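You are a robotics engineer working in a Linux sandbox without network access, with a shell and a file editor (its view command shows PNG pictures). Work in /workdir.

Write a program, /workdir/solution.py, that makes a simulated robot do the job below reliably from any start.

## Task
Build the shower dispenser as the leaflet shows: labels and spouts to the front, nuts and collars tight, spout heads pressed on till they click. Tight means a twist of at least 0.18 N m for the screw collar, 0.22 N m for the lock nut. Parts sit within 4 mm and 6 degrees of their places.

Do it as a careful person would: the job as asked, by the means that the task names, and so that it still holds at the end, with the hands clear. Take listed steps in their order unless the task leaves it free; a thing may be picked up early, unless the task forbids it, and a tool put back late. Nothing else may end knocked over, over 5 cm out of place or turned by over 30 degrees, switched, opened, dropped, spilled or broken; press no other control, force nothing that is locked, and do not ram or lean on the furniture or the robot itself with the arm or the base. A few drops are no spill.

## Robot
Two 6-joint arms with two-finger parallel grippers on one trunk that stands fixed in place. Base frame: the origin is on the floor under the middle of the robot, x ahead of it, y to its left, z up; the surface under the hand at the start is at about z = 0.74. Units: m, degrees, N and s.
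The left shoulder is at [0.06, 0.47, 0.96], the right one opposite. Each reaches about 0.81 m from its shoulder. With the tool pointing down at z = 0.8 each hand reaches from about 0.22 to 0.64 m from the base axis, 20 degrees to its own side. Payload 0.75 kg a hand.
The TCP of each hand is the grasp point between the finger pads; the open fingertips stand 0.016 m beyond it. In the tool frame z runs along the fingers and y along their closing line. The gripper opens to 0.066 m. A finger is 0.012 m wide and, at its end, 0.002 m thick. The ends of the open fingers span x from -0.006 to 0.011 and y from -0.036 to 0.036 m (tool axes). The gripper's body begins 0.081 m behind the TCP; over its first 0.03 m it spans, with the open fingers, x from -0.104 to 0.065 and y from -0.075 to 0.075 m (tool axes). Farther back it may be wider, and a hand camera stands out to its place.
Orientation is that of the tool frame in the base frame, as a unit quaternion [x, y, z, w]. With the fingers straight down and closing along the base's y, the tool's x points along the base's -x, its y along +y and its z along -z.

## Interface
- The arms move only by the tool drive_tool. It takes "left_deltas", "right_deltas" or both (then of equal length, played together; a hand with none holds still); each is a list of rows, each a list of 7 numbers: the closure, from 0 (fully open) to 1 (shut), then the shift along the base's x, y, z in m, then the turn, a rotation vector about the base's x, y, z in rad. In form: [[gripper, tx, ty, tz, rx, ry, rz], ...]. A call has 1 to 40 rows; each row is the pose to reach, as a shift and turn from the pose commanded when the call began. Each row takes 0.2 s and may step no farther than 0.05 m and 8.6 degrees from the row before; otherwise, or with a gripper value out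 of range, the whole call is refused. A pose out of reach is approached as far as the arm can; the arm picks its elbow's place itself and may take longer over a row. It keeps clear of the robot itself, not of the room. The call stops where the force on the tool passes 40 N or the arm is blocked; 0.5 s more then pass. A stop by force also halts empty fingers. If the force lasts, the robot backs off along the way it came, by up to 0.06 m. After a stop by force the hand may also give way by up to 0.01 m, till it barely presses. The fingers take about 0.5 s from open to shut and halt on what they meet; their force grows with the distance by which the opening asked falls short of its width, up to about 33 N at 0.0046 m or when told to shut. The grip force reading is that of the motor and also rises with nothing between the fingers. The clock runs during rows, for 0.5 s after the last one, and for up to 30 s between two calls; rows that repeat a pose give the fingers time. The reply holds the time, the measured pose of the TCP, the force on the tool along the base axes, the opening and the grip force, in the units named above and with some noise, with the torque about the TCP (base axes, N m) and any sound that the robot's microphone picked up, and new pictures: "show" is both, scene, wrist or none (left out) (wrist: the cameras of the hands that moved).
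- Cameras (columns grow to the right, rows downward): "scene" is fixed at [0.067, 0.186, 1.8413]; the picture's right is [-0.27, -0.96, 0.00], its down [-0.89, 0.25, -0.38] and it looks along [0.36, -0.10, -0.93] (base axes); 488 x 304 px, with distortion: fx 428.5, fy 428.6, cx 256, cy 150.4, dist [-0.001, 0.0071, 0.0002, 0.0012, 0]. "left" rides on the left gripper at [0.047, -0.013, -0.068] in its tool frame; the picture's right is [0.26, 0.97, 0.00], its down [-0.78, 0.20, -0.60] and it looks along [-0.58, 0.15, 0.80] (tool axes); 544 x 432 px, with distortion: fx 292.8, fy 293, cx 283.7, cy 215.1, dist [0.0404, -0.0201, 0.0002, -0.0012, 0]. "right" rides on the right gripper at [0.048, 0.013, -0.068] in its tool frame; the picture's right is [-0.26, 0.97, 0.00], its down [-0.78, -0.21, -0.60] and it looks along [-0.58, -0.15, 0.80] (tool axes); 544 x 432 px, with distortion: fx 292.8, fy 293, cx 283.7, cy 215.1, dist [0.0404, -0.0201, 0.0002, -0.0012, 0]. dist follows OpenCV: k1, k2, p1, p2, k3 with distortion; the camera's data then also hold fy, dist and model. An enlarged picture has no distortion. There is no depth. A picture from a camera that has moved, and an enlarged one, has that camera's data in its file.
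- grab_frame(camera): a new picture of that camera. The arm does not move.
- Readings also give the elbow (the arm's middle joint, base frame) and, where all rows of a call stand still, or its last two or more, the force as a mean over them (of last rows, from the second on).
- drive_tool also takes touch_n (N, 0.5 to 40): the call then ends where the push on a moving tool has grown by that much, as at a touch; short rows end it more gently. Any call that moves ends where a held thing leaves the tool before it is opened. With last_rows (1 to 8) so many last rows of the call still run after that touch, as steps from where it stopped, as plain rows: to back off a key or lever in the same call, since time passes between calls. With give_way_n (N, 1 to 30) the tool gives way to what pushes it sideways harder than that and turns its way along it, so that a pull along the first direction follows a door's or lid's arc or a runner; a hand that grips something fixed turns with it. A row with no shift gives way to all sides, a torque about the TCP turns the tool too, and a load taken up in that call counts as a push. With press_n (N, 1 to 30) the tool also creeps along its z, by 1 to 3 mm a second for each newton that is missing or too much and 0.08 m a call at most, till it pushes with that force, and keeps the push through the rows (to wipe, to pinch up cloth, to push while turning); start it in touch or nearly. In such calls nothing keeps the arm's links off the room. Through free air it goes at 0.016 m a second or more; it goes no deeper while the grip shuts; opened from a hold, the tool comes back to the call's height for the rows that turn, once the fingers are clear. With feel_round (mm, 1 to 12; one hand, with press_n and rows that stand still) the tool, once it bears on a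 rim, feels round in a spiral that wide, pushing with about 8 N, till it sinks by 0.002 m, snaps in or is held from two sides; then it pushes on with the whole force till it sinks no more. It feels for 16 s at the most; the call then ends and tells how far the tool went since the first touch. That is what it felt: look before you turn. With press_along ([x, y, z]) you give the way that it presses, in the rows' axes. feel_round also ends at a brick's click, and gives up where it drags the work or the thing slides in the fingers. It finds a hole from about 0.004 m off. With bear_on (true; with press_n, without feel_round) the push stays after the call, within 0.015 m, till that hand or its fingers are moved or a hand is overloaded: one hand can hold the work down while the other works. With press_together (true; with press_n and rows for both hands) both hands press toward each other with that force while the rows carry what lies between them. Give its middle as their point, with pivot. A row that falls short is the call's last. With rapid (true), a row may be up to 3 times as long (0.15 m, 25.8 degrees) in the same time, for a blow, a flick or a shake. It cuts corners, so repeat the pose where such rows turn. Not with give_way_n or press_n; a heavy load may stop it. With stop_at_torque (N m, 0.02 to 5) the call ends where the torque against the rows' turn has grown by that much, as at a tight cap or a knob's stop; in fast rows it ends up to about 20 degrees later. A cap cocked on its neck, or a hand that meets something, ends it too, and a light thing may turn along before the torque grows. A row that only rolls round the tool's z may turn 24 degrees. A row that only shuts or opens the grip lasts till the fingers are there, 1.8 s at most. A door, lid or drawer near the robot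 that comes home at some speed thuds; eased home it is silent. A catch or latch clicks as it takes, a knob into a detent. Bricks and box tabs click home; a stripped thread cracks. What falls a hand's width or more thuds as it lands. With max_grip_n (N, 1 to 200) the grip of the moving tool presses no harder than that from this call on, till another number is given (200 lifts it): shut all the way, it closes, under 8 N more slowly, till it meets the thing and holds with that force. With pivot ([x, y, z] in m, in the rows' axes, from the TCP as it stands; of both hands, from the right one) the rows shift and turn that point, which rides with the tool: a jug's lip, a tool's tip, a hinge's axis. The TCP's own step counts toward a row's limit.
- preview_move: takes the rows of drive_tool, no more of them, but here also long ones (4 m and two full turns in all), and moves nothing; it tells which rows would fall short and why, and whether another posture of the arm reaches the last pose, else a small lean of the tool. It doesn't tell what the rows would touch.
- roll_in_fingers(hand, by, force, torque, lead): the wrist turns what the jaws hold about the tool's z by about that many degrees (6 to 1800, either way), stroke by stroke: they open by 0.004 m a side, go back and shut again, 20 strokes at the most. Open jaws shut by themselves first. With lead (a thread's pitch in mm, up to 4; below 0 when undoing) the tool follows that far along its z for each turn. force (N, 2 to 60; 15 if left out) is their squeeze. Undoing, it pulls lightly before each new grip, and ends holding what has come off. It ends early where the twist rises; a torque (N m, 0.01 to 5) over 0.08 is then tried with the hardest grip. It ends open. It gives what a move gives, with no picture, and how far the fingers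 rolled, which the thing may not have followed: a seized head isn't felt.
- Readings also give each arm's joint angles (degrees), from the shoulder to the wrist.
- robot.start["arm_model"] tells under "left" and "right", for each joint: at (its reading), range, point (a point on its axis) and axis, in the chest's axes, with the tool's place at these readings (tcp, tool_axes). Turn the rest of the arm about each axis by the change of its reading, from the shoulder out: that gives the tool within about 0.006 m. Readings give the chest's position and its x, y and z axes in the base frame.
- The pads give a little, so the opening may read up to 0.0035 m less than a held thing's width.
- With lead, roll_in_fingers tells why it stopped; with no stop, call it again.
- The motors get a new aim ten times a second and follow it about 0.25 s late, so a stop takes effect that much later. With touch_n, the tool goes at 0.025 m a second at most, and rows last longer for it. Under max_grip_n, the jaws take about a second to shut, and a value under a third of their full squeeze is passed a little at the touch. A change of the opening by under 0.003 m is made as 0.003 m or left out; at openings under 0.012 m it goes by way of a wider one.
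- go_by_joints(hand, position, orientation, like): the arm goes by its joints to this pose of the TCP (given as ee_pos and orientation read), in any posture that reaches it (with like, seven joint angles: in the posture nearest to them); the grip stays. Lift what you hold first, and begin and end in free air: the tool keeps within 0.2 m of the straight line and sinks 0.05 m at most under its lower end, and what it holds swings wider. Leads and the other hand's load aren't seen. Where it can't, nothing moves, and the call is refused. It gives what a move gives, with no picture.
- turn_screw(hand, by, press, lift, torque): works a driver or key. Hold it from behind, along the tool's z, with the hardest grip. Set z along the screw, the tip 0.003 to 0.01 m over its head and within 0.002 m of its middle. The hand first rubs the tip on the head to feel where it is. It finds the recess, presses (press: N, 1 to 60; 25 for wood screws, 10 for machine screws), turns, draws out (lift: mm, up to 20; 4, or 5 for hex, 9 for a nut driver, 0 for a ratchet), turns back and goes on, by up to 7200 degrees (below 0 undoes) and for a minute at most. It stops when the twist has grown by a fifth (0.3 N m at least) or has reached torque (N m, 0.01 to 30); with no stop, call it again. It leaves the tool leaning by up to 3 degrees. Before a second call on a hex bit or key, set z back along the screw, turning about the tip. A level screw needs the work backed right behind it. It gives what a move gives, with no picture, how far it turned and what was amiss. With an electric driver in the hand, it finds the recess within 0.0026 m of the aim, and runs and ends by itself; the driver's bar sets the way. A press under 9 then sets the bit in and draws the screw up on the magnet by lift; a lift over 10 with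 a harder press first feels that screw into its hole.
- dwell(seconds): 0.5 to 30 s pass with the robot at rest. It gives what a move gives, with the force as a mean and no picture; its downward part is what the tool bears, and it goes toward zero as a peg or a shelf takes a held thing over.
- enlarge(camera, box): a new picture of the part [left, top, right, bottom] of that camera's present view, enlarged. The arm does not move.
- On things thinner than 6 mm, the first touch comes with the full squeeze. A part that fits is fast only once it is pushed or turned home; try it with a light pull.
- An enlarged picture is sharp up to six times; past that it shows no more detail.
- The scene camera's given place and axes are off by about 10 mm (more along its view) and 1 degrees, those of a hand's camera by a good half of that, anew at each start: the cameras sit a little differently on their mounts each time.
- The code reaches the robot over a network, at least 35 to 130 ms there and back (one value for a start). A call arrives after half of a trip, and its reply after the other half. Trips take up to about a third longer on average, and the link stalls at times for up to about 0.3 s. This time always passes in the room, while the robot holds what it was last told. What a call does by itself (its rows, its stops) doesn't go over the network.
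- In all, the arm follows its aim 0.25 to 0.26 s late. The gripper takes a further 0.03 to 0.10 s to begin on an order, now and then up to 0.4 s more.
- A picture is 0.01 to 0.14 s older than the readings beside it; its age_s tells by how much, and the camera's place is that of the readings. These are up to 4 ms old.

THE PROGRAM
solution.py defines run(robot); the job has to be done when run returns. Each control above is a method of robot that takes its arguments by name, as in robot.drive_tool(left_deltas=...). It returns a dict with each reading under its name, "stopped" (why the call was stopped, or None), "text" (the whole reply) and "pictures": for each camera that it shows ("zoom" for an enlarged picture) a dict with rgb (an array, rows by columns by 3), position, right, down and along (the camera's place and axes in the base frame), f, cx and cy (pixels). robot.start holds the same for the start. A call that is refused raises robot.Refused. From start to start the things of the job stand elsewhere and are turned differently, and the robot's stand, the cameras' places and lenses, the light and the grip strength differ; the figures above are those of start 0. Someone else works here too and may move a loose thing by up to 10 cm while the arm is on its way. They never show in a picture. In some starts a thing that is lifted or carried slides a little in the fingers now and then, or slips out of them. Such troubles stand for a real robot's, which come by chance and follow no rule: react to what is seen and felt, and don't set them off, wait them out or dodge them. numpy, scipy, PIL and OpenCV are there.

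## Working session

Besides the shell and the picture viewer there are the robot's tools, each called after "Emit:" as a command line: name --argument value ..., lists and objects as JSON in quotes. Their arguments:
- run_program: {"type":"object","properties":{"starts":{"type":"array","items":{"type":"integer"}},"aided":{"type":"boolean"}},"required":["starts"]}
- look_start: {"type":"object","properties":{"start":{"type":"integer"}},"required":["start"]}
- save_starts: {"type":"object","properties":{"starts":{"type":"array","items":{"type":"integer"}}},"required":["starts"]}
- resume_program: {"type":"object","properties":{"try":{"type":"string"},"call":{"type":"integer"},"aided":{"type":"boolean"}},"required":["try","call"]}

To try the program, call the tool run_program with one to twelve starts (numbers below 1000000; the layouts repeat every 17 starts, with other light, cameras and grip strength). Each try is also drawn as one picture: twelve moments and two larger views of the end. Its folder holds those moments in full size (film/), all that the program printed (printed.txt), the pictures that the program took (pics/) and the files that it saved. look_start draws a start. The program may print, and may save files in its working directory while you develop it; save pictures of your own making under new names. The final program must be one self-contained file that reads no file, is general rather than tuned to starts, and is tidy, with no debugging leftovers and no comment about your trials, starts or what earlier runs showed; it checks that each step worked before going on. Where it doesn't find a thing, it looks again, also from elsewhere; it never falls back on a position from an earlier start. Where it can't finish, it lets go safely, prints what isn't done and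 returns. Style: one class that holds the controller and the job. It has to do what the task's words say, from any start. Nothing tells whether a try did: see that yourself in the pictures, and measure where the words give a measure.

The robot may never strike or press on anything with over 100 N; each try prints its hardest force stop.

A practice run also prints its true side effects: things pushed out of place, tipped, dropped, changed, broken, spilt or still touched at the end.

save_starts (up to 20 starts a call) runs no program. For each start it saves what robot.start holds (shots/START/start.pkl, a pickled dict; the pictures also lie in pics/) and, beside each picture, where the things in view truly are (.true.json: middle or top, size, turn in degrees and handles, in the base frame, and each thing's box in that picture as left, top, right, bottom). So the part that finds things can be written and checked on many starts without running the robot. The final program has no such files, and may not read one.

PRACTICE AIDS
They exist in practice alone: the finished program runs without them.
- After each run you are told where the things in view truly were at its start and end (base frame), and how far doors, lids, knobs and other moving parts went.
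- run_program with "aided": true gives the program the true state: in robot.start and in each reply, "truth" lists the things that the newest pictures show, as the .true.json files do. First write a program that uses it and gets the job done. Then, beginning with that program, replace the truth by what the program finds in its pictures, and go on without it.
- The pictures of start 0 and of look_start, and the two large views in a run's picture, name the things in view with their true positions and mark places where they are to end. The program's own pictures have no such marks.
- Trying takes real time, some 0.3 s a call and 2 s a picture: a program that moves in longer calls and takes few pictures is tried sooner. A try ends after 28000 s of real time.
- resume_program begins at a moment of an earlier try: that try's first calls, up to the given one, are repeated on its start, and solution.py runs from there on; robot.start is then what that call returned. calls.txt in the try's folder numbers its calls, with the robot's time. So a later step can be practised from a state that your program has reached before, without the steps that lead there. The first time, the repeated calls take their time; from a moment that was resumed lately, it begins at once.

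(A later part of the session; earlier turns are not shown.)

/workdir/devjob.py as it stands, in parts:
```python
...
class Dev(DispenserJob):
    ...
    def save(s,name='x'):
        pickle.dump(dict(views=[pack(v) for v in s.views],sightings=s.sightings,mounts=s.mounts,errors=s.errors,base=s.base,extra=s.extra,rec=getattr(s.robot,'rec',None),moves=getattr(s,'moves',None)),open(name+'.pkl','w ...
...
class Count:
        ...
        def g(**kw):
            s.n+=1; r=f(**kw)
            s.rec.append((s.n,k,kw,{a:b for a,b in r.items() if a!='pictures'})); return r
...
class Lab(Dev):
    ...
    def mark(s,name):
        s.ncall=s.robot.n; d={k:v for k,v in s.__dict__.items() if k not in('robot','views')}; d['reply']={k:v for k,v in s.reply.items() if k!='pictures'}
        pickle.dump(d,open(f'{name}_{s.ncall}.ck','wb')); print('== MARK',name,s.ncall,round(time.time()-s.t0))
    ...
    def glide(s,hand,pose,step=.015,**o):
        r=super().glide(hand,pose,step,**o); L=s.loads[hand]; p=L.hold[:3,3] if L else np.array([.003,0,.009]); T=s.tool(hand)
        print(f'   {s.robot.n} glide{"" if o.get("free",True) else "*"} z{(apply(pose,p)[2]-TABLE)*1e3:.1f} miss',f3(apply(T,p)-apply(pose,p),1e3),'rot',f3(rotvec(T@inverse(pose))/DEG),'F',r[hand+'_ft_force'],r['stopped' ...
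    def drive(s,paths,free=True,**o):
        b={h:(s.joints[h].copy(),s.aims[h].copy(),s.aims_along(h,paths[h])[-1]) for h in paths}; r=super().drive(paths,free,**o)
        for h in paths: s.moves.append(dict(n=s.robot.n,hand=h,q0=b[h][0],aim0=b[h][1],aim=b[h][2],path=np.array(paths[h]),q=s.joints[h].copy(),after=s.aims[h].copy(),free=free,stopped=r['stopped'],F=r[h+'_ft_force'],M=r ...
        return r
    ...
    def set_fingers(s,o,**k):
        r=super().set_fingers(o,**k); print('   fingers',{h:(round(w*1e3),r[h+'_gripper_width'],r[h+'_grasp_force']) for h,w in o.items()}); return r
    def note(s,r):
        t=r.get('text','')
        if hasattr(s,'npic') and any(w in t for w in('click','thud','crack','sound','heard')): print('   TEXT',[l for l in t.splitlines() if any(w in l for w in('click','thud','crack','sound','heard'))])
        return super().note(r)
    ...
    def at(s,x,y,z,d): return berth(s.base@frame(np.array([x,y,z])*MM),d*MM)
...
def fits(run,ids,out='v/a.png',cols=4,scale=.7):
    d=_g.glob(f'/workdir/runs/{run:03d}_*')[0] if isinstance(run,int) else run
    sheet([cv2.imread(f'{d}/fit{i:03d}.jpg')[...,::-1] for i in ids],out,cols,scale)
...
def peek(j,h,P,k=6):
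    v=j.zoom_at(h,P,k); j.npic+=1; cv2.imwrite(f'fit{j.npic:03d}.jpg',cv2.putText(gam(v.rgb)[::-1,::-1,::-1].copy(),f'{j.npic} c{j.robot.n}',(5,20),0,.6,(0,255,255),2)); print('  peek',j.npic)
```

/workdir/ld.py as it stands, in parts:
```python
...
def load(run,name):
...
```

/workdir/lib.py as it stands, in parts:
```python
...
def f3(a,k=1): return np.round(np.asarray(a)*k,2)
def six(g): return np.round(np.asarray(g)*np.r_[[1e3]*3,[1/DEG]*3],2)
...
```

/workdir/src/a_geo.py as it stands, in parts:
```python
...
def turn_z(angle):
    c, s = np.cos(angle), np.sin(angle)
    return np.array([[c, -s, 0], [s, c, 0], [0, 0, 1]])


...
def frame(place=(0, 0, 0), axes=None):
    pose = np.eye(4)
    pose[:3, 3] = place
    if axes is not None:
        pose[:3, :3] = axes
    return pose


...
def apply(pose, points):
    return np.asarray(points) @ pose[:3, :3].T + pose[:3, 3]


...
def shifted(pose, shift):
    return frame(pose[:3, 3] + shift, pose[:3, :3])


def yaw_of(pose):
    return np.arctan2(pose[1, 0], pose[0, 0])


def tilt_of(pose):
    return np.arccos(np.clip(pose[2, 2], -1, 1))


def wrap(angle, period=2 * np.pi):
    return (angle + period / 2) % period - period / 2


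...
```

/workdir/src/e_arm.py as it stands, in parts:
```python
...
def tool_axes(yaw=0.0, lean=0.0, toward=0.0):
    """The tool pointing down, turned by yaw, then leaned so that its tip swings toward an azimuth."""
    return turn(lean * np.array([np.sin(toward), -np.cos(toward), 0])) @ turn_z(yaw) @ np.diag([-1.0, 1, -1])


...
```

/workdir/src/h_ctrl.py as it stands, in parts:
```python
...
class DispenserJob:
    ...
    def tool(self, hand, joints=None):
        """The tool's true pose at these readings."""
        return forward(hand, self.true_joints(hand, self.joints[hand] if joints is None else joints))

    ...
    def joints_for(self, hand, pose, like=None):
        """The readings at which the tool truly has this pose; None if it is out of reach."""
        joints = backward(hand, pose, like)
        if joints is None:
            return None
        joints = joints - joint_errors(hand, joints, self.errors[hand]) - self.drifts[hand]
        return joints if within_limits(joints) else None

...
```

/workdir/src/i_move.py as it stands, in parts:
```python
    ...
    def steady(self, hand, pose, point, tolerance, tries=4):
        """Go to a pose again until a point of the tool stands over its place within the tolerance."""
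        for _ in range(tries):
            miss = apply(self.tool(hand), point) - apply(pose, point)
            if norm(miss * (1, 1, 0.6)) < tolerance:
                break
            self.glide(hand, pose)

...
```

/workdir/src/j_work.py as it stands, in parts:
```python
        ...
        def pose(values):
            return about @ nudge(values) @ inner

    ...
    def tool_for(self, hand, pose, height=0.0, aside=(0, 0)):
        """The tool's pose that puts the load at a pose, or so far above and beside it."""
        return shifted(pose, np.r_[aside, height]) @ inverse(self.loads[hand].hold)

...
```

View /workdir/start0/pics/000_scene.png

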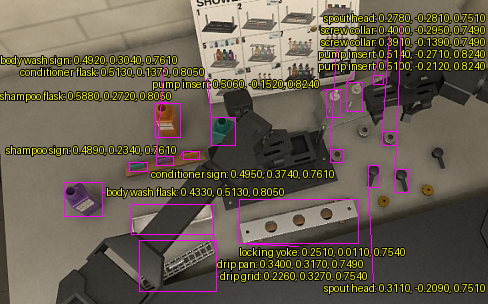

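```bash
cd /workdir; cat runs/017_start0/log.txt | cut -c1-220 | tail -50; echo; cat runs/015_start0/solution.py; tail -30 runs/015_start0/log.txt | cut -c1-220; ls runs/017_start0 runs/015_start0; tail -3 runs/017_start0/calls.txt | cut -c1-200
```

```text
373 turn -30 miss [-0.41 -0.01  0.74 -0.26  1.47  0.29] F [-15.4, -15.1, 0.1] M [0.04, -0.12, 0.11] w 0.0246 9.8 None
  peek 44
   fingers {'right': (36, 0.0357, 0.2)}
376 turn 90 miss [-0.11 -1.15  1.59 -0.12  0.07 -0.14] F [6.0, 7.0, -3.3] M [0.14, -0.01, -0.07] w 0.0357 0.0 None
  peek 45
   fingers {'right': (36, 0.0357, 0.2)}
   379 glide z117.3 miss [0.62 0.97 0.84] rot [ 0.08 -0.13 -0.14] F [5.2, 6.8, -1.8] 
   380 glide z117.3 miss [-0.79  1.46  0.33] rot [ 0.22  0.21 -0.04] F [9.2, 10.1, -1.9] 
   381 glide z117.3 miss [ 0.58 -0.82 -1.14] rot [ 0.02 -0.16  0.1 ] F [9.7, 12.0, -2.4] 
   382 glide z117.3 miss [-1.29 -0.44 -0.32] rot [-0.09  0.12 -0.01] F [-6.1, -9.0, -1.0] 
   fingers {'right': (0, 0.0244, 17.8)}
384 turn -30 miss [ 1.34  0.03  1.67 -0.14  0.5   0.09] F [-9.2, -10.6, -0.5] M [0.14, -0.15, 0.17] w 0.0244 17.3 None
385 turn -30 miss [ 1.    0.07  1.54 -0.23  0.75  0.39] F [-13.2, -13.0, -0.4] M [0.07, -0.11, 0.17] w 0.0244 18.2 None
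386 turn -30 miss [ 1.08 -0.11  1.55 -0.75  0.6   0.09] F [-6.7, -7.5, 0.4] M [-0.03, 0.0, 0.14] w 0.0244 17.9 None
  peek 46
   fingers {'right': (36, 0.0365, 0.0)}
389 turn 90 miss [ 0.42 -0.95  1.34  0.05  0.06 -0.01] F [7.0, 9.5, -2.2] M [-0.02, -0.03, -0.05] w 0.0365 0.0 None
  peek 47
   fingers {'right': (36, 0.0365, 0.0)}
   392 glide z117.3 miss [0.57 1.93 0.42] rot [ 0.18 -0.21  0.18] F [9.2, 11.5, -1.7] 
   393 glide z117.3 miss [-0.42 -0.93  0.3 ] rot [-0.16  0.39 -0.15] F [4.5, 6.7, -2.1] 
   fingers {'right': (0, 0.0244, 18.5)}
395 turn -30 miss [-0.57 -0.12  1.41 -0.1   0.36  0.26] F [-10.1, -11.4, 0.4] M [-0.03, -0.01, 0.16] w 0.0244 19.3 None
396 turn -30 miss [-0.5   0.02  1.27 -0.41  0.59  0.08] F [-9.0, -9.5, -0.1] M [0.04, 0.06, 0.15] w 0.0244 19.5 None
397 turn -30 miss [-0.71 -0.14  0.98 -0.45  1.27  0.14] F [-13.9, -14.0, 0.7] M [0.02, -0.18, 0.11] w 0.0244 19.3 None
  peek 48
   fingers {'right': (36, 0.0365, 0.1)}
400 turn 90 miss [-0.85 -0.37  0.46 -0.15  0.06  0.03] F [9.2, 11.1, -2.3] M [-0.08, 0.03, -0.1] w 0.0365 0.0 None
  peek 49
   fingers {'right': (36, 0.0365, 0.1)}
   403 glide z117.3 miss [ 0.04 -0.69  0.46] rot [ 0.01  0.05 -0.06] F [4.4, 5.5, -3.1] 
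   fingers {'right': (0, 0.0241, 32.6)}
405 turn -30 miss [-0.39 -0.1   1.24 -0.38  0.44  0.48] F [-8.5, -10.0, 1.1] M [0.07, -0.07, 0.17] w 0.0241 32.6 None
406 turn -30 miss [-0.45  0.1   1.14 -0.16  0.73  0.07] F [-12.0, -13.1, 0.9] M [-0.03, -0.13, 0.11] w 0.0241 33.1 None
407 turn -30 miss [-0.62 -0.02  1.29 -0.34  1.13  0.32] F [-12.8, -14.5, -0.1] M [0.05, -0.09, 0.13] w 0.0241 32.8 None
  peek 50
   fingers {'right': (36, 0.036, 0.0)}
410 turn 90 miss [-0.01 -1.79  0.63  0.18 -0.05  0.04] F [8.3, 11.9, -2.2] M [-0.1, 0.02, -0.1] w 0.036 0.1 None
  peek 51
   fingers {'right': (36, 0.036, 0.1)}
   413 glide z117.3 miss [ 0.79  1.42 -0.23] rot [-0.14  0.13  0.04] F [8.4, 10.6, -1.3] 
   414 glide z117.3 miss [-0.69 -0.12 -1.12] rot [-0.14  0.14  0.16] F [9.9, 11.8, -1.6] 
   fingers {'right': (0, 0.0241, 33.2)}
416 turn -30 miss [ 0.54  0.   -0.26 -0.2   0.22  0.19] F [-9.7, -9.8, 0.0] M [0.2, -0.13, 0.2] w 0.0241 33.3 None
417 turn -30 miss [ 0.43  0.09 -0.41 -0.41  0.63  0.07] F [-8.4, -8.9, -0.1] M [0.11, -0.03, 0.18] w 0.0241 32.6 None
418 turn -30 miss [ 0.43 -0.05 -0.47 -0.77  0.39  0.45] F [-10.5, -10.9, 0.1] M [0.16, -0.08, 0.14] w 0.0241 33.1 None
  peek 52
   fingers {'right': (36, 0.0362, 0.1)}
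421 turn 90 miss [-1.65  0.91  0.8  -0.06  0.24 -0.13] F [8.7, 10.9, -1.4] M [-0.11, 0.03, -0.1] w 0.0362 0.0 None
  peek 53

exec(open('/workdir/devjob.py').read())
def run(robot):
    j=Lab(robot,'/workdir/runs/014_start0/over_284.ck')
    try:
        h='right'; L=j.loads[h]; p=L.part; goal=j.at(0,-132,116.3,9); pose=goal.pose@frame(axes=turn_z(yaw_of(p.pose)-yaw_of(goal.pose)))
        j.glide(h,j.tool_for(h,pose,.003),.003,free=False); j.look(h)
        def turn_by(pose,deg,z,step=6,**o):
            path=[]; q=j.joints[h]; n=int(abs(deg)/step)
            for k in range(1,n+1):
                q=j.joints_for(h,j.tool_for(h,pose@frame(axes=turn_z(deg*DEG*k/n)),z),q); path.append(q)
            r=j.drive({h:path+path[-1:]},free=False,**o); end=pose@frame(axes=turn_z(deg*DEG)); g=gap(end,p.pose)
            print(j.robot.n,'turn',deg,'miss',six(g),'F',r[h+'_ft_force'],'M',r[h+'_moment'],'w',r[h+'_gripper_width'],r['stopped']); return end
        hh=lambda:(p.pose-goal.pose)[2,3]
        j.set_fingers({h:0},max_grip_n=12)
        for s in range(9):
            for k in range(3): pose=turn_by(pose,-30,hh()-.003)
            j.set_fingers({h:.036}); z=hh(); pose=turn_by(pose,90,z,step=7)
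            j.steady(h,j.tool_for(h,pose,z),L.way.pads,.001,2)
            if s%2==0: j.tag='nut'; j.look(h)
            j.set_fingers({h:0})
            if s in(3,4,5,8): j.mark('s%d'%s)
        j.extra['truth']=j.robot.grab_frame(camera=h).get('truth')
    finally: j.save()
   322 glide z112.8 miss [1.   1.41 0.55] rot [ 0.06 -0.08  0.15] F [8.7, 11.7, -1.6] 
   323 glide z112.8 miss [-0.04 -0.43 -0.57] rot [-0.03  0.01  0.17] F [8.7, 11.4, -2.1] 
   fingers {'right': (0, 0.0246, 10.3)}
== MARK s4 325 62
326 turn -30 miss [-0.34 -0.2  -4.3  -0.27  0.1  -0.27] F [-9.7, -10.1, 1.7] M [0.15, -0.06, 0.16] w 0.0246 None
327 turn -30 miss [-0.54  0.04 -4.49 -0.3   0.75 -0.07] F [-5.5, -5.2, 1.6] M [-0.17, 0.09, 0.12] w 0.0246 None
328 turn -30 miss [-0.81 -0.23 -4.58 -0.38  1.18  0.13] F [-14.5, -14.4, 2.1] M [0.01, -0.12, 0.15] w 0.0246 None
   fingers {'right': (36, 0.0357, 0.1)}
330 turn 90 miss [ 0.45  0.56 -5.17  0.02  0.08 -0.27] F [5.3, 7.1, -1.8] M [0.07, -0.11, -0.02] w 0.0357 None
   fingers {'right': (0, 0.0246, 10.2)}
== MARK s5 331 76
332 turn -30 miss [ 0.76 -0.1  -5.63 -0.37  0.04  0.01] F [-9.2, -9.4, 0.1] M [0.12, 0.0, 0.13] w 0.0246 None
333 turn -30 miss [ 0.37 -0.15 -5.71 -0.31  0.5   0.27] F [-9.8, -10.6, 0.6] M [0.04, -0.17, 0.18] w 0.0246 None
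334 turn -30 miss [ 0.4   0.18 -5.73 -0.34  0.56  0.05] F [-10.7, -11.2, 0.3] M [0.15, -0.08, 0.12] w 0.0246 None
   fingers {'right': (36, 0.0354, 0.1)}
336 turn 90 miss [-0.71 -0.23 -5.59 -0.01  0.18 -0.32] F [7.7, 10.7, -1.5] M [-0.09, -0.03, -0.13] w 0.0357 None
   fingers {'right': (0, 0.0246, 9.2)}
339 turn -30 miss [-0.24 -0.16 -5.61 -0.15  0.22 -0.  ] F [-10.3, -11.4, 1.6] M [0.01, 0.0, 0.14] w 0.0246 None
340 turn -30 miss [-0.63 -0.06 -5.58 -0.23  0.95  0.05] F [-11.6, -12.7, 1.3] M [0.04, -0.1, 0.16] w 0.0246 None
341 turn -30 miss [-0.42 -0.21 -5.8  -0.47  0.92 -0.03] F [-13.0, -13.3, 3.1] M [0.06, -0.07, 0.13] w 0.0246 None
   fingers {'right': (36, 0.0357, 0.0)}
343 turn 90 miss [-0.39 -0.77 -5.56 -0.16  0.19 -0.15] F [9.2, 11.2, -0.7] M [-0.07, 0.0, -0.1] w 0.0357 None
   fingers {'right': (0, 0.0246, 9.8)}
345 turn -30 miss [ 0.19 -0.06 -5.66 -0.13  0.48 -0.04] F [-9.5, -11.4, 1.8] M [0.06, -0.12, 0.16] w 0.0246 None
346 turn -30 miss [ 0.27 -0.2  -5.61 -0.16  0.55  0.17] F [-11.9, -13.1, 1.1] M [0.01, -0.17, 0.17] w 0.0246 None
347 turn -30 miss [ 0.22 -0.01 -5.71 -0.75  0.74 -0.07] F [-11.6, -12.9, 1.4] M [0.11, -0.01, 0.19] w 0.0246 None
   fingers {'right': (36, 0.0357, 0.1)}
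349 turn 90 miss [-0.83  0.06 -5.54 -0.05  0.19 -0.11] F [10.9, 11.5, -1.8] M [0.0, 0.06, -0.12] w 0.0357 None
   fingers {'right': (0, 0.0246, 9.6)}
== MARK s8 351 113
runs/015_start0:
calls.txt
film
film.png
log.txt
pics
printed.txt
s3_316.ck
s4_325.ck
s5_331.ck
s8_351.ck
solution.py
x.pkl

runs/017_start0:
calls.txt
film
film.png
fit041.jpg
fit042.jpg
fit043.jpg
fit044.jpg
fit045.jpg
fit046.jpg
fit047.jpg
fit048.jpg
fit049.jpg
fit050.jpg
fit051.jpg
fit052.jpg
fit053.jpg
log.txt
pics
printed.txt
solution.py
x.pkl
420 608.8 s drive_tool
421 612.4 s drive_tool
422 612.5 s enlarge
```

```bash
cd /workdir; cat > solution.py <<'E'
exec(open('/workdir/devjob.py').read())
def run(robot):
    j=Lab(robot,'/workdir/runs/015_start0/s8_351.ck'); j.robot.n=421; j.npic=60
    D=pickle.load(open('/workdir/runs/017_start0/x.pkl','rb'))
    for m in D['moves']: j.aims[m['hand']]=m['after']
    j.closures['right']=1-.036/FULL_OPENING
    j.note(robot.start)
    try:
        h='right'; L=j.loads[h]; p=L.part; goal=j.at(0,-132,116.3,9); pose=goal.pose@frame(axes=turn_z(yaw_of(p.pose)-yaw_of(goal.pose)))
        P=apply(goal.pose,(0,0,.006)); print('tilt',tilt_of(j.tool(h))/DEG,f3(j.joints[h]/DEG),f3(L.hold[:3,3],1e3))
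        def turn_by(pose,deg,z,step=6,**o):
            path=[]; q=j.joints[h]; n=int(abs(deg)/step)
            for k in range(1,n+1):
                q=j.joints_for(h,j.tool_for(h,pose@frame(axes=turn_z(deg*DEG*k/n)),z),q); path.append(q)
            r=j.drive({h:path+path[-1:]*2},free=False,**o); end=pose@frame(axes=turn_z(deg*DEG)); g=gap(end,p.pose)
            print(j.robot.n,'turn',deg,'miss',six(g),'F',r[h+'_ft_force'],'M',r[h+'_moment'],'w',r[h+'_gripper_width'],r[h+'_grasp_force'],r['stopped']); return end,g
        for s in range(20):
            j.glide(h,j.tool_for(h,pose,.001)); j.set_fingers({h:0},max_grip_n=12); lag=0
            for k in range(2): pose,g=turn_by(pose,-45,0.); lag=max(lag,g[5]/DEG)
            j.set_fingers({h:.036}); pose,_=turn_by(pose,90,.001,step=7)
            if s%3==0 or lag>1: peek(j,'left',P)
            j.mark('t%d'%s)
            if lag>1: break
    finally: j.save()
E
```

```text
(no output)
```

Emit:
resume_program --try "runs/017_start0" --call 421

```text
start 0: the program ran to its end; ended at 867 s after 127 calls; force stops 0; side effects: none; picture: runs/018_start0/film.png
truly, at the start (base frame, m): shampoo flask middle [0.588, 0.272, 0.805], turned -104.0 degrees; shampoo sign middle [0.489, 0.234, 0.761], turned -92.0 degrees; pump insert middle [0.506, -0.152, 0.824], turned -86.0 degrees; conditioner flask middle [0.513, 0.137, 0.805], turned -35.0 degrees; conditioner sign middle [0.495, 0.374, 0.761], turned -92.0 degrees; pump insert middle [0.51, -0.212, 0.824], turned -86.0 degrees; body wash flask middle [0.433, 0.513, 0.805], turned -67.0 degrees; body wash sign middle [0.492, 0.304, 0.761], turned -92.0 degrees; pump insert middle [0.514, -0.271, 0.824], turned -86.0 degrees; locking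 yoke middle [0.251, 0.011, 0.754], turned -93.0 degrees; drip pan middle [0.34, 0.317, 0.749], turned -92.0 degrees; drip grid middle [0.226, 0.327, 0.754], turned -77.0 degrees; screw collar middle [0.391, -0.139, 0.749], turned -87.0 degrees; spout head middle [0.311, -0.209, 0.751], turned -127.0 degrees; screw collar middle [0.4, -0.295, 0.749], turned -59.0 degrees; spout head middle [0.278, -0.281, 0.751], turned -98.0 degrees
truly, at the end (base frame, m): shampoo flask middle [0.438, 0.102, 0.811], turned -89.0 degrees; shampoo sign middle [0.396, 0.101, 0.779], turned -90.0 degrees; pump insert middle [0.506, -0.152, 0.824], turned -86.0 degrees; conditioner flask middle [0.438, 0.029, 0.811], turned -90.0 degrees; conditioner sign middle [0.397, 0.029, 0.779], turned -90.0 degrees; pump insert middle [0.51, -0.212, 0.824], turned -86.0 degrees; body wash flask middle [0.438, -0.042, 0.811], turned -92.0 degrees; body wash sign middle [0.396, -0.042, 0.779], turned -89.0 degrees; pump insert middle [0.514, -0.271, 0.824], turned -86.0 degrees; locking yoke middle [0.437, 0.031, 0.854], turned -90.0 degrees; drip pan middle [0.359, 0.03, 0.755], turned 90.0 degrees; drip grid middle [0.361, 0.03, 0.764], turned 90.0 degrees; screw collar middle [0.391, -0.139, 0.749], turned -87.0 degrees; spout head middle [0.311, -0.209, 0.751], turned -127.0 degrees; screw collar middle [0.4, -0.295, 0.749], turned -59.0 degrees; spout head middle [0.278, -0.281, 0.751], turned -98.0 degrees
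```

```bash
cd /workdir; grep -v "fingers\|glide\|turn 90" runs/018_start0/log.txt | cut -c1-150; cat > /tmp/a.py <<'E'
exec(open('/workdir/devjob.py').read())
n=len(_g.glob('runs/018_start0/fit*.jpg'))
fits(18,range(61,61+n),cols=4,scale=.55)
E
python3 /tmp/a.py
```

```text
tilt 168.48666637257682 [ 50.4   36.71  70.89 -14.2   68.49 -96.9 ] [ 0.64 -0.12 22.26]
424 turn -45 miss [-0.59  0.17  0.13 -0.19  0.49 -0.24] F [-9.2, -10.5, 0.0] M [0.16, -0.26, 0.12] w 0.0246 9.8 None
425 turn -45 miss [-0.73 -0.12  0.15 -0.48  0.84  0.19] F [-12.7, -12.1, -0.7] M [0.02, -0.2, 0.14] w 0.0246 9.6 None
  peek 61
== MARK t0 428 9
431 turn -45 miss [ 0.66  0.12  2.56 -0.02  0.34 -0.06] F [-9.9, -9.9, 0.3] M [0.08, -0.21, 0.17] w 0.0246 9.6 None
432 turn -45 miss [ 0.56 -0.2   2.19 -0.31  0.45  0.29] F [0.9, 2.2, 4.9] M [-0.15, 0.09, 0.11] w 0.0246 9.6 None
== MARK t1 434 18
437 turn -45 miss [-0.41 -0.    0.62 -0.12  0.5   0.03] F [-10.2, -11.8, 0.1] M [0.16, -0.2, 0.14] w 0.0246 9.9 None
438 turn -45 miss [-0.6  -0.14  0.56 -0.43  0.67  0.15] F [-10.8, -11.2, 0.0] M [0.1, -0.13, 0.16] w 0.0246 9.6 None
== MARK t2 440 27
443 turn -45 miss [-0.3  -0.06  2.54 -0.25  0.41  0.03] F [-10.8, -10.1, 1.7] M [0.02, -0.18, 0.2] w 0.0246 9.4 None
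444 turn -45 miss [-0.33  0.07  2.46 -0.17  0.3   0.23] F [-11.7, -11.1, 1.7] M [-0.02, -0.17, 0.1] w 0.0246 9.8 None
  peek 62
== MARK t3 447 36
450 turn -45 miss [ 1.34  0.19  0.75 -0.04  0.4   0.3 ] F [-8.7, -9.1, 0.6] M [0.09, -0.11, 0.14] w 0.0246 9.8 None
451 turn -45 miss [ 1.22 -0.26  0.79 -0.51  0.65  0.2 ] F [-7.2, -6.9, 0.0] M [-0.12, -0.1, 0.12] w 0.0246 9.5 None
== MARK t4 453 45
456 turn -45 miss [ 1.53  0.13  0.58 -0.33  0.12  0.06] F [-8.2, -9.6, -0.4] M [0.1, -0.02, 0.21] w 0.0246 10.1 None
457 turn -45 miss [ 1.29 -0.2   0.41 -0.44  0.56  0.17] F [-6.0, -4.8, 0.5] M [-0.04, 0.09, 0.13] w 0.0246 9.8 None
== MARK t5 459 53
462 turn -45 miss [ 0.28 -0.05  0.61 -0.21  0.54  0.25] F [-9.0, -10.2, 0.4] M [0.05, -0.06, 0.14] w 0.0246 9.7 None
463 turn -45 miss [ 0.15 -0.02  0.33 -0.3   1.07  0.23] F [-13.2, -14.8, 0.1] M [0.06, -0.15, 0.15] w 0.0246 9.9 None
  peek 63
== MARK t6 466 64
469 turn -45 miss [0.01 0.1  0.41 0.12 0.4  0.22] F [-10.5, -10.9, -1.1] M [0.08, -0.06, 0.19] w 0.0246 10.3 None
470 turn -45 miss [-0.13  0.07  0.37 -0.19  0.93  0.49] F [-9.5, -9.6, -0.1] M [-0.06, -0.14, 0.12] w 0.0246 9.6 None
== MARK t7 472 74
475 turn -45 miss [ 0.01  0.06  0.73 -0.08  0.4   0.01] F [-9.7, -11.5, 0.1] M [0.12, -0.23, 0.17] w 0.0246 9.5 None
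476 turn -45 miss [-0.11  0.18  0.56 -0.34  0.89  0.26] F [-12.4, -11.5, 0.2] M [0.07, -0.2, 0.2] w 0.0246 10.0 None
== MARK t8 478 82
481 turn -45 miss [-0.99  0.21  0.52 -0.2   0.7   0.14] F [-11.0, -11.1, 0.1] M [0.08, -0.14, 0.19] w 0.0258 12.3 None
482 turn -45 miss [-0.38  0.04  0.96 -0.54  0.89  0.45] F [-6.4, -6.0, 0.9] M [-0.12, -0.03, 0.14] w 0.0261 12.3 None
  peek 64
== MARK t9 485 94
488 turn -45 miss [ 0.21 -0.04  1.06 -0.18  0.31  0.24] F [-9.6, -11.3, -0.2] M [0.12, -0.04, 0.17] w 0.0261 11.4 None
489 turn -45 miss [-0.4  -0.08  0.85 -0.56  1.    0.23] F [-6.0, -6.5, 1.1] M [-0.05, 0.01, 0.14] w 0.0261 11.4 None
== MARK t10 491 104
494 turn -45 miss [-0.35 -0.08  2.1  -0.11  0.36  0.27] F [-9.1, -9.8, 0.8] M [0.08, -0.2, 0.14] w 0.0261 12.5 None
495 turn -45 miss [-1.24  0.1   1.64 -0.37  1.01  0.03] F [-6.9, -8.6, 2.9] M [-0.18, 0.02, 0.11] w 0.0261 11.8 None
== MARK t11 497 113
500 turn -45 miss [ 1.03  0.07  1.06 -0.28  0.5   0.34] F [-8.7, -11.4, -0.3] M [0.12, -0.13, 0.18] w 0.0261 11.4 None
501 turn -45 miss [-0.38 -0.15  0.45 -0.49  0.76  0.19] F [-7.0, -7.1, 0.6] M [-0.1, 0.03, 0.16] w 0.0261 11.8 None
  peek 65
== MARK t12 504 124
507 turn -45 miss [ 8.69  0.02  0.47 -1.05 -0.66  0.95] F [-3.1, -2.2, 0.0] M [0.11, 0.01, 0.28] w 0.0249 9.5 None
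508 turn -45 miss [19.82  0.38  1.72 -1.11 -4.18  0.97] F [2.7, 4.6, -0.6] M [-0.08, -0.23, -0.08] w 0.0087 0.7 stopped in row 9 (right hand): the hel
== MARK t13 510 137
513 turn -45 miss [-2.21  0.19  1.07  0.11  0.37  0.16] F [-9.6, -10.4, 0.4] M [0.07, -0.13, 0.2] w 0.0261 11.5 None
514 turn -45 miss [-1.82 -0.09  0.62 -0.33  0.82  0.31] F [-10.8, -12.5, 0.0] M [0.05, -0.17, 0.14] w 0.0261 11.4 None
== MARK t14 516 147
519 turn -45 miss [-0.49  0.04  1.2  -0.02  0.45  0.15] F [-10.6, -12.1, -0.2] M [0.12, -0.18, 0.14] w 0.0261 12.1 None
520 turn -45 miss [-4.7  -0.23  0.84 -0.24  1.78  0.13] F [-6.2, -6.2, 4.5] M [-0.33, 0.13, 0.08] w 0.0261 11.9 None
  peek 66
== MARK t15 523 157
526 turn -45 miss [-0.34  0.04  1.01  0.09  0.49  0.33] F [-10.8, -11.6, 0.3] M [0.04, -0.18, 0.18] w 0.0264 12.3 None
527 turn -45 miss [-0.09 -0.1   0.63 -0.55  0.7   0.01] F [-4.8, -4.5, 1.2] M [0.03, 0.08, 0.13] w 0.0264 12.6 None
== MARK t16 529 169
532 turn -45 miss [-0.78 -0.01  0.63 -0.18  0.4   0.45] F [-10.9, -11.8, 0.4] M [0.06, -0.13, 0.21] w 0.0264 11.8 None
533 turn -45 miss [-0.59 -0.18  0.56 -0.6   0.88  0.68] F [-13.1, -13.5, 0.3] M [0.04, -0.18, 0.18] w 0.0264 12.7 None
== MARK t17 535 179
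538 turn -45 miss [ 0.09  0.15  1.11 -0.12  0.64  0.01] F [-10.3, -11.5, 0.7] M [0.07, -0.12, 0.2] w 0.0264 12.6 None
539 turn -45 miss [-0.52 -0.03  0.75 -0.46  0.79 -0.14] F [-12.8, -13.8, -1.1] M [0.06, -0.08, 0.22] w 0.0264 11.5 None
  peek 67
== MARK t18 542 188
545 turn -45 miss [ 0.39 -0.09  0.53 -0.22  0.46  0.01] F [-4.1, -4.0, 1.0] M [-0.13, 0.06, 0.17] w 0.0264 12.5 None
546 turn -45 miss [-0.69 -0.15  0.18 -0.47  1.18  0.29] F [-12.0, -11.7, 0.5] M [0.03, -0.13, 0.23] w 0.0264 12.9 None
== MARK t19 548 196
```

View /workdir/v/a.png

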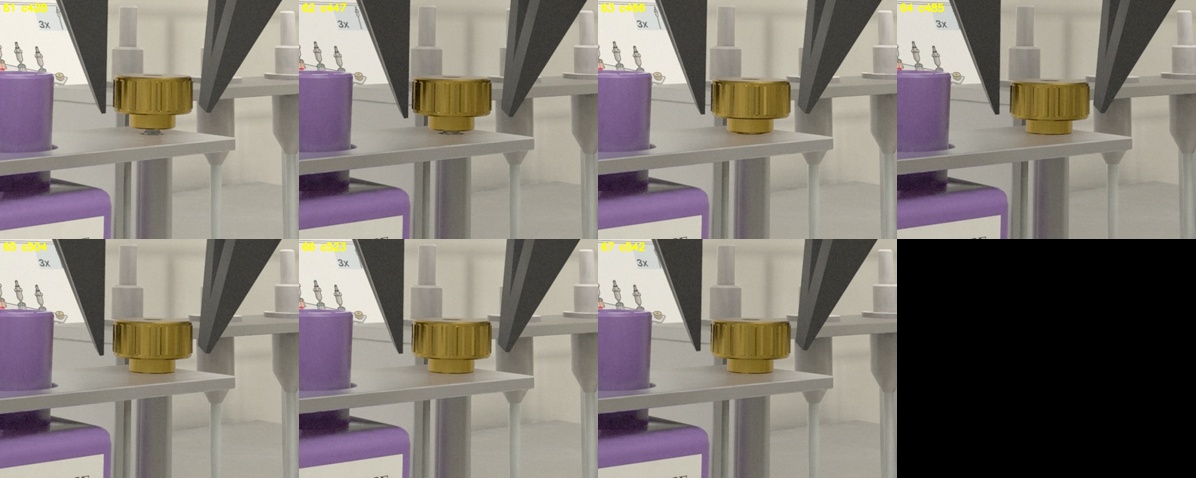

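```bash
cd /workdir; cat > solution.py <<'E'
exec(open('/workdir/devjob.py').read())
def run(robot):
    j=Lab(robot,'/workdir/runs/018_start0/t19_548.ck')
    try:
        h='right'; L=j.loads[h]; p=L.part; goal=j.at(0,-132,116.3,9); j.loads[h]=None
        P=apply(goal.pose,(0,0,.006)); T=j.tool(h); az=np.arctan2(-T[1,0],-T[0,0])
        pose=frame(apply(goal.pose,(0,0,.019)),tool_axes(az))
        j.set_fingers({h:.04},max_grip_n=200); j.glide(h,shifted(pose,(0,0,.004))); j.glide(h,pose); j.steady(h,pose,np.zeros(3),.0006,4); peek(j,'left',P); j.mark('vert')
        for tq in (.25,.3,.45,.7,1.2):
            r=j.note(j.robot.roll_in_fingers(hand=h,by=180,force=15,torque=tq,lead=1)); print(j.robot.n,r['text'][:900]); print({k:v for k,v in r.items() if not k.startswith(('left','right','chest','text','pictures'))})
            print(six(gap(pose,j.tool(h))))
            peek(j,'left',P)
    finally: j.save()
E
```

```text
(no output)
```

Emit:
resume_program --try "runs/018_start0" --call 548

```text
start 0: the program ran to its end; ended at 985 s after 18 calls; force stops 0; side effects: dp knob1 is still touched; picture: runs/019_start0/film.png
truly, at the start (base frame, m): shampoo flask middle [0.588, 0.272, 0.805], turned -104.0 degrees; shampoo sign middle [0.489, 0.234, 0.761], turned -92.0 degrees; pump insert middle [0.506, -0.152, 0.824], turned -86.0 degrees; conditioner flask middle [0.513, 0.137, 0.805], turned -35.0 degrees; conditioner sign middle [0.495, 0.374, 0.761], turned -92.0 degrees; pump insert middle [0.51, -0.212, 0.824], turned -86.0 degrees; body wash flask middle [0.433, 0.513, 0.805], turned -67.0 degrees; body wash sign middle [0.492, 0.304, 0.761], turned -92.0 degrees; pump insert middle [0.514, -0.271, 0.824], turned -86.0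 degrees; locking yoke middle [0.251, 0.011, 0.754], turned -93.0 degrees; drip pan middle [0.34, 0.317, 0.749], turned -92.0 degrees; drip grid middle [0.226, 0.327, 0.754], turned -77.0 degrees; screw collar middle [0.391, -0.139, 0.749], turned -87.0 degrees; spout head middle [0.311, -0.209, 0.751], turned -127.0 degrees; screw collar middle [0.4, -0.295, 0.749], turned -59.0 degrees; spout head middle [0.278, -0.281, 0.751], turned -98.0 degrees
truly, at the end (base frame, m): shampoo flask middle [0.438, 0.102, 0.811], turned -89.0 degrees; shampoo sign middle [0.396, 0.101, 0.779], turned -90.0 degrees; pump insert middle [0.506, -0.152, 0.824], turned -86.0 degrees; conditioner flask middle [0.438, 0.029, 0.811], turned -90.0 degrees; conditioner sign middle [0.397, 0.029, 0.779], turned -90.0 degrees; pump insert middle [0.51, -0.212, 0.824], turned -86.0 degrees; body wash flask middle [0.438, -0.042, 0.811], turned -92.0 degrees; body wash sign middle [0.396, -0.042, 0.779], turned -89.0 degrees; pump insert middle [0.514, -0.271, 0.824], turned -86.0 degrees; locking yoke middle [0.437, 0.031, 0.854], turned -90.0 degrees; drip pan middle [0.359, 0.03, 0.755], turned 90.0 degrees; drip grid middle [0.361, 0.03, 0.764], turned 90.0 degrees; screw collar middle [0.391, -0.139, 0.749], turned -87.0 degrees; spout head middle [0.311, -0.209, 0.751], turned -127.0 degrees; screw collar middle [0.4, -0.295, 0.749], turned -59.0 degrees; spout head middle [0.278, -0.281, 0.751], turned -98.0 degrees
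```

```bash
cd /workdir; grep -v "^left_\|^chest\|elbow\|joint ang" runs/019_start0/log.txt | cut -c1-420; cat > /tmp/a.py <<'E'
exec(open('/workdir/devjob.py').read())
r=int(sys.argv[1]); L=sorted(_g.glob('/workdir/runs/%03d_*/fit*.jpg'%r)); ids=[int(f[-7:-4]) for f in L]
if len(sys.argv)>4: ids=eval(sys.argv[4])
fits(r,ids,cols=int(sys.argv[2]),scale=float(sys.argv[3]))
E
cp /tmp/a.py fs.py; python3 fs.py 19 3 .7
```

```text
   fingers {'right': (40, 0.0403, 0.1)}
   550 glide z130.3 miss [ 0.02 -1.68  0.4 ] rot [ 0.14  0.03 -0.45] F [-6.7, -7.8, 0.3] 
   551 glide z126.3 miss [ 1.87 -0.57  1.21] rot [ 0.15 -0.29 -0.36] F [-9.0, -9.1, 0.6] 
   552 glide z126.3 miss [0.82 0.22 0.81] rot [ 0.09 -0.22  0.07] F [-5.2, -4.8, 1.1] 
   553 glide z126.3 miss [-0.62 -0.41 -1.42] rot [-0.03  0.18 -0.09] F [2.1, 1.0, 3.6] 
   554 glide z126.3 miss [1.13 0.87 1.28] rot [ 0.12 -0.23 -0.11] F [-2.7, -3.1, -3.4] 
   555 glide z126.3 miss [-0.17  0.38  0.1 ] rot [ 0.09  0.06 -0.07] F [9.3, 8.1, -0.6] 
  peek 68
== MARK vert 556 5
557 t: 890.0
right_ee_pos: [0.4361, -0.092, 0.8752]
right_orientation: [-0.669, 0.742, -0.017, 0.028]
right_ft_force: [-0.5, 0.5, 0.1]
right_mean force: [-0.26, -0.25, 0.34]
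right_moment: [-0.08, 0.14, 0.01]
right_gripper_width: 0.0409
right_grasp_force: 0.1
fingers rolled: 27.0
strokes: 2
stopped: the twist at the wrist rose to the torque asked for
{'stopped': 'the twist at the wrist rose to the torque asked for', 't': 890.0, 'fingers rolled': 27.0, 'strokes': 2}
[-1.19 -2.33  0.09  0.62 -0.09 67.57]
  peek 69
559 t: 900.7
right_ee_pos: [0.4363, -0.0988, 0.8721]
right_orientation: [0.743, 0.668, 0.03, 0.016]
right_ft_force: [8.0, 7.8, -0.8]
right_mean force: [7.75, 6.57, -0.06]
right_moment: [0.05, -0.1, 0.08]
right_gripper_width: 0.0386
right_grasp_force: 0.1
fingers rolled: 180.0
strokes: 2
{'stopped': None, 't': 900.7, 'fingers rolled': 180.0, 'strokes': 2}
[   2.44    3.54    3.21    0.26    0.89 -112.33]
  peek 70
561 t: 948.9
right_ee_pos: [0.4394, -0.0906, 0.8744]
right_orientation: [0.902, 0.43, 0.039, 0.003]
right_ft_force: [2.0, 3.1, 3.6]
right_moment: [-0.22, 0.07, 0.1]
right_gripper_width: 0.0246
right_grasp_force: 13.0
fingers rolled: 63.0
strokes: 4
stopped: the arm has no room for the strokes
{'stopped': 'the arm has no room for the strokes', 't': 948.9, 'fingers rolled': 63.0, 'strokes': 4}
[  1.04  -5.23   1.     1.23   1.24 -79.31]
  peek 71
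563 t: 982.7
right_ee_pos: [0.4455, -0.0817, 0.8835]
right_orientation: [0.903, 0.426, 0.047, -0.008]
right_ft_force: [-7.0, -5.5, -1.2]
right_mean force: [-6.64, -6.48, -0.39]
right_moment: [0.27, -0.09, -0.01]
right_gripper_width: 0.0
right_grasp_force: 24.7
fingers rolled: 33.0
strokes: 2
stopped: the grip shut on nothing
{'stopped': 'the grip shut on nothing', 't': 982.7, 'fingers rolled': 33.0, 'strokes': 2}
[  1.93 -16.07  -8.01   2.88   1.89 -79.04]
  peek 72
565 t: 984.9
right_ee_pos: [0.4455, -0.0817, 0.8836]
right_orientation: [0.903, 0.427, 0.047, -0.008]
right_ft_force: [-5.7, -5.6, 0.2]
right_mean force: [-5.86, -5.67, -0.15]
right_moment: [0.23, -0.08, -0.01]
right_gripper_width: 0.0
right_grasp_force: 24.6
fingers rolled: 0.0
strokes: 0
stopped: the jaws are shut, and hold nothing
{'stopped': 'the jaws are shut, and hold nothing', 't': 984.9, 'fingers rolled': 0.0, 'strokes': 0}
[  1.86 -15.98  -8.12   2.76   1.92 -79.12]
  peek 73
```

View /workdir/v/a.png

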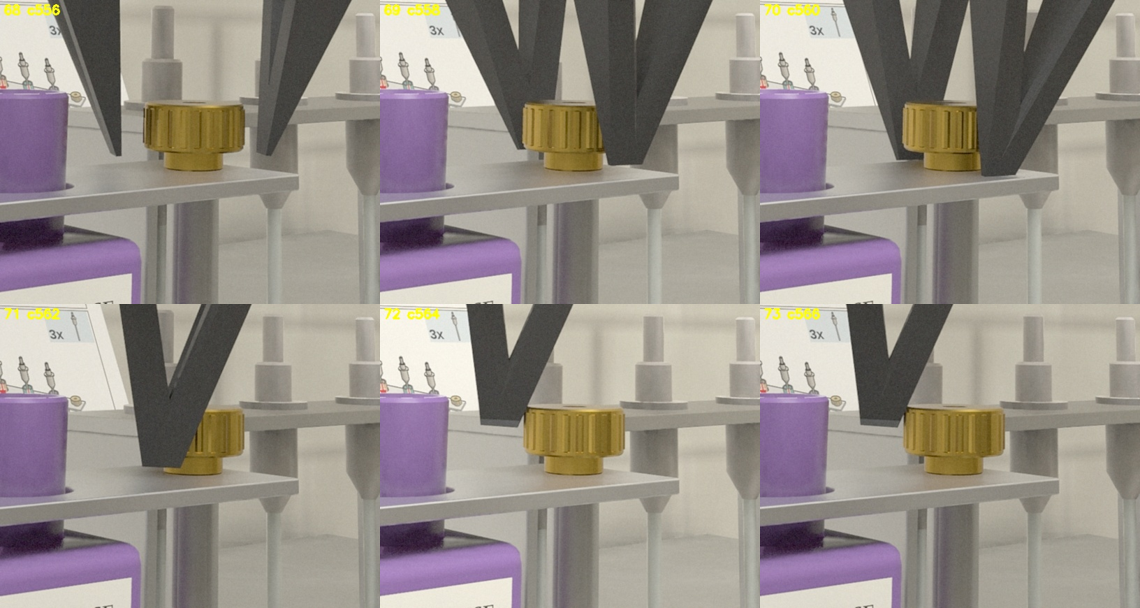

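```bash
cd /workdir; cat > solution.py <<'E'
exec(open('/workdir/devjob.py').read())
def run(robot):
    j=Lab(robot,'/workdir/runs/018_start0/t6_466.ck')
    try:
        h='right'; L=j.loads[h]; p=L.part; goal=j.at(0,-132,116.3,9); pose=goal.pose@frame(axes=turn_z(yaw_of(p.pose)-yaw_of(goal.pose)))
        P=apply(goal.pose,(0,0,.006))
        def turn_by(pose,deg,z,step=6,rest=1,**o):
            path=[]; q=j.joints[h]; n=int(abs(deg)/step)
            for k in range(1,n+1):
                q=j.joints_for(h,j.tool_for(h,pose@frame(axes=turn_z(deg*DEG*k/n)),z),q); path.append(q)
            r=j.drive({h:path+path[-1:]*rest},free=False,**o); end=pose@frame(axes=turn_z(deg*DEG)); g=gap(end,p.pose)
            print(j.robot.n,'turn',deg,o,'miss',six(g),'F',r[h+'_ft_force'],'M',r[h+'_moment'],'w',r[h+'_gripper_width'],r[h+'_grasp_force'],r['stopped']); return r
        for s,tq in enumerate((.1,.1,.1,.15,.15,.2,.2,.25,.25,.3,.3,.35,.4,.5)):
            j.glide(h,j.tool_for(h,pose,-.001)); j.steady(h,j.tool_for(h,pose,-.001),L.way.pads,.0008,3); j.set_fingers({h:0},max_grip_n=200)
            r=turn_by(pose,-60,-.001,step=3,stop_at_torque=tq)
            j.set_fingers({h:.036})
            now=pose@frame(axes=turn_z(yaw_of(p.pose)-yaw_of(pose))); back=wrap(yaw_of(pose)-yaw_of(now))/DEG
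            if back>8: turn_by(now,back,-.001,step=7)
            peek(j,'left',P)
    finally: j.save()
E
```

```text
(no output)
```

Emit:
resume_program --try "runs/018_start0" --call 466

```text
start 0: the program ran to its end; ended at 874 s after 111 calls; force stops 0; side effects: none; picture: runs/020_start0/film.png
truly, at the start (base frame, m): shampoo flask middle [0.588, 0.272, 0.805], turned -104.0 degrees; shampoo sign middle [0.489, 0.234, 0.761], turned -92.0 degrees; pump insert middle [0.506, -0.152, 0.824], turned -86.0 degrees; conditioner flask middle [0.513, 0.137, 0.805], turned -35.0 degrees; conditioner sign middle [0.495, 0.374, 0.761], turned -92.0 degrees; pump insert middle [0.51, -0.212, 0.824], turned -86.0 degrees; body wash flask middle [0.433, 0.513, 0.805], turned -67.0 degrees; body wash sign middle [0.492, 0.304, 0.761], turned -92.0 degrees; pump insert middle [0.514, -0.271, 0.824], turned -86.0 degrees; locking yoke middle [0.251, 0.011, 0.754], turned -93.0 degrees; drip pan middle [0.34, 0.317, 0.749], turned -92.0 degrees; drip grid middle [0.226, 0.327, 0.754], turned -77.0 degrees; screw collar middle [0.391, -0.139, 0.749], turned -87.0 degrees; spout head middle [0.311, -0.209, 0.751], turned -127.0 degrees; screw collar middle [0.4, -0.295, 0.749], turned -59.0 degrees; spout head middle [0.278, -0.281, 0.751], turned -98.0 degrees
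truly, at the end (base frame, m): shampoo flask middle [0.438, 0.102, 0.811], turned -89.0 degrees; shampoo sign middle [0.396, 0.101, 0.779], turned -90.0 degrees; pump insert middle [0.506, -0.152, 0.824], turned -86.0 degrees; conditioner flask middle [0.438, 0.029, 0.811], turned -90.0 degrees; conditioner sign middle [0.397, 0.029, 0.779], turned -90.0 degrees; pump insert middle [0.51, -0.212, 0.824], turned -86.0 degrees; body wash flask middle [0.438, -0.042, 0.811], turned -92.0 degrees; body wash sign middle [0.396, -0.042, 0.779], turned -89.0 degrees; pump insert middle [0.514, -0.271, 0.824], turned -86.0 degrees; locking yoke middle [0.437, 0.031, 0.854], turned -90.0 degrees; drip pan middle [0.359, 0.03, 0.755], turned 90.0 degrees; drip grid middle [0.361, 0.03, 0.764], turned 90.0 degrees; screw collar middle [0.391, -0.139, 0.749], turned -87.0 degrees; spout head middle [0.311, -0.209, 0.751], turned -127.0 degrees; screw collar middle [0.4, -0.295, 0.749], turned -59.0 degrees; spout head middle [0.278, -0.281, 0.751], turned -98.0 degrees
```

```bash
cd /workdir; grep "turn -60\|TEXT\|fingers {'right': (0" runs/020_start0/log.txt | cut -c1-260; python3 fs.py 20 5 .5
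```

```text
   fingers {'right': (0, 0.0241, 32.7)}
470 turn -60 {'stop_at_torque': 0.1} miss [-0.28  0.01 -0.61  0.03  0.83  0.12] F [-11.8, -12.9, 0.1] M [0.12, -0.26, 0.13] w 0.0241 32.8 None
   fingers {'right': (0, 0.0255, 33.2)}
478 turn -60 {'stop_at_torque': 0.1} miss [ 0.23  0.04 -1.35 -0.33  0.41  0.31] F [-9.9, -10.4, 0.4] M [-0.01, -0.04, 0.15] w 0.0241 33.6 None
   fingers {'right': (0, 0.0255, 33.3)}
487 turn -60 {'stop_at_torque': 0.1} miss [ 0.02 -0.19 -1.9   0.02  1.    0.18] F [-11.8, -14.2, -1.2] M [0.25, -0.44, 0.15] w 0.0241 33.2 None
   fingers {'right': (0, 0.0258, 32.9)}
494 turn -60 {'stop_at_torque': 0.15} miss [ 0.48  0.01 -0.54 -0.01  0.64 12.01] F [0.8, 2.1, 1.8] M [0.0, -0.31, -0.24] w 0.0241 33.0 stopped in row 17 (right hand): the torque grew by the amount asked; the commanded pose is now the measured one
   fingers {'right': (0, 0.0244, 32.9)}
502 turn -60 {'stop_at_torque': 0.15} miss [ 0.72  0.35 -1.25  0.11  0.1  50.69] F [4.3, 8.1, 3.5] M [-0.07, -0.12, -0.37] w 0.0241 32.8 stopped in row 4 (right hand): the torque grew by the amount asked; the commanded pose is now the measured one
   fingers {'right': (0, 0.0252, 32.9)}
510 turn -60 {'stop_at_torque': 0.2} miss [ 1.21  0.75 -1.04 -0.23  0.05 45.52] F [5.4, 7.2, 3.1] M [-0.15, -0.1, -0.39] w 0.0241 33.1 stopped in row 6 (right hand): the torque grew by the amount asked; the commanded pose is now the measured one
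   fingers {'right': (0, 0.0255, 32.8)}
519 turn -60 {'stop_at_torque': 0.2} miss [ 2.07  1.61 -2.09  0.35 -0.16 45.63] F [6.2, 8.3, 3.3] M [-0.14, -0.09, -0.36] w 0.0241 33.2 stopped in row 7 (right hand): the torque grew by the amount asked; the commanded pose is now the measured one
   fingers {'right': (0, 0.0258, 33.1)}
527 turn -60 {'stop_at_torque': 0.25} miss [ 1.8   1.15 -1.76  0.08  0.09 38.64] F [2.4, 5.6, 0.4] M [-0.14, -0.12, -0.24] w 0.0241 32.9 stopped in row 8 (right hand): the torque grew by the amount asked; the commanded pose is now the measured one
   fingers {'right': (0, 0.0258, 32.8)}
536 turn -60 {'stop_at_torque': 0.25} miss [ 1.12  0.57 -1.48  0.17  0.32 36.4 ] F [7.1, 9.6, 4.7] M [-0.21, 0.03, -0.43] w 0.0241 32.6 stopped in row 10 (right hand): the torque grew by the amount asked; the commanded pose is now the measured one
   fingers {'right': (0, 0.0258, 33.2)}
545 turn -60 {'stop_at_torque': 0.3} miss [ 4.07  2.79 -4.04  0.1  -0.09 33.57] F [1.8, 3.4, 1.1] M [-0.01, -0.12, -0.14] w 0.0241 33.1 stopped in row 10 (right hand): the torque grew by the amount asked; the commanded pose is now the measured one
   fingers {'right': (0, 0.0258, 32.6)}
551 turn -60 {'stop_at_torque': 0.3} miss [ 1.55  0.82 -0.3   0.23  0.13 34.76] F [5.5, 9.6, 4.4] M [-0.23, 0.01, -0.4] w 0.0241 32.6 stopped in row 10 (right hand): the torque grew by the amount asked; the commanded pose is now the measured one
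   fingers {'right': (0, 0.0258, 32.9)}
559 turn -60 {'stop_at_torque': 0.35} miss [ 1.32  0.02 -0.11 -0.46  0.57  0.33] F [-10.8, -11.5, 1.1] M [0.11, -0.17, 0.2] w 0.0255 32.7 None
   fingers {'right': (0, 0.0258, 33.3)}
565 turn -60 {'stop_at_torque': 0.4} miss [ 1.13  0.38 -0.82 -0.07  0.66 27.54] F [8.6, 10.5, 4.3] M [-0.19, 0.16, -0.15] w 0.0244 32.9 stopped in row 13 (right hand): the torque grew by the amount asked; the commanded pose is now the measured one
   fingers {'right': (0, 0.0258, 32.9)}
574 turn -60 {'stop_at_torque': 0.5} miss [ 0.7  -0.05 -0.79 -0.11  0.6   0.54] F [-11.4, -12.6, -0.1] M [0.05, -0.3, 0.23] w 0.0258 33.1 None
```

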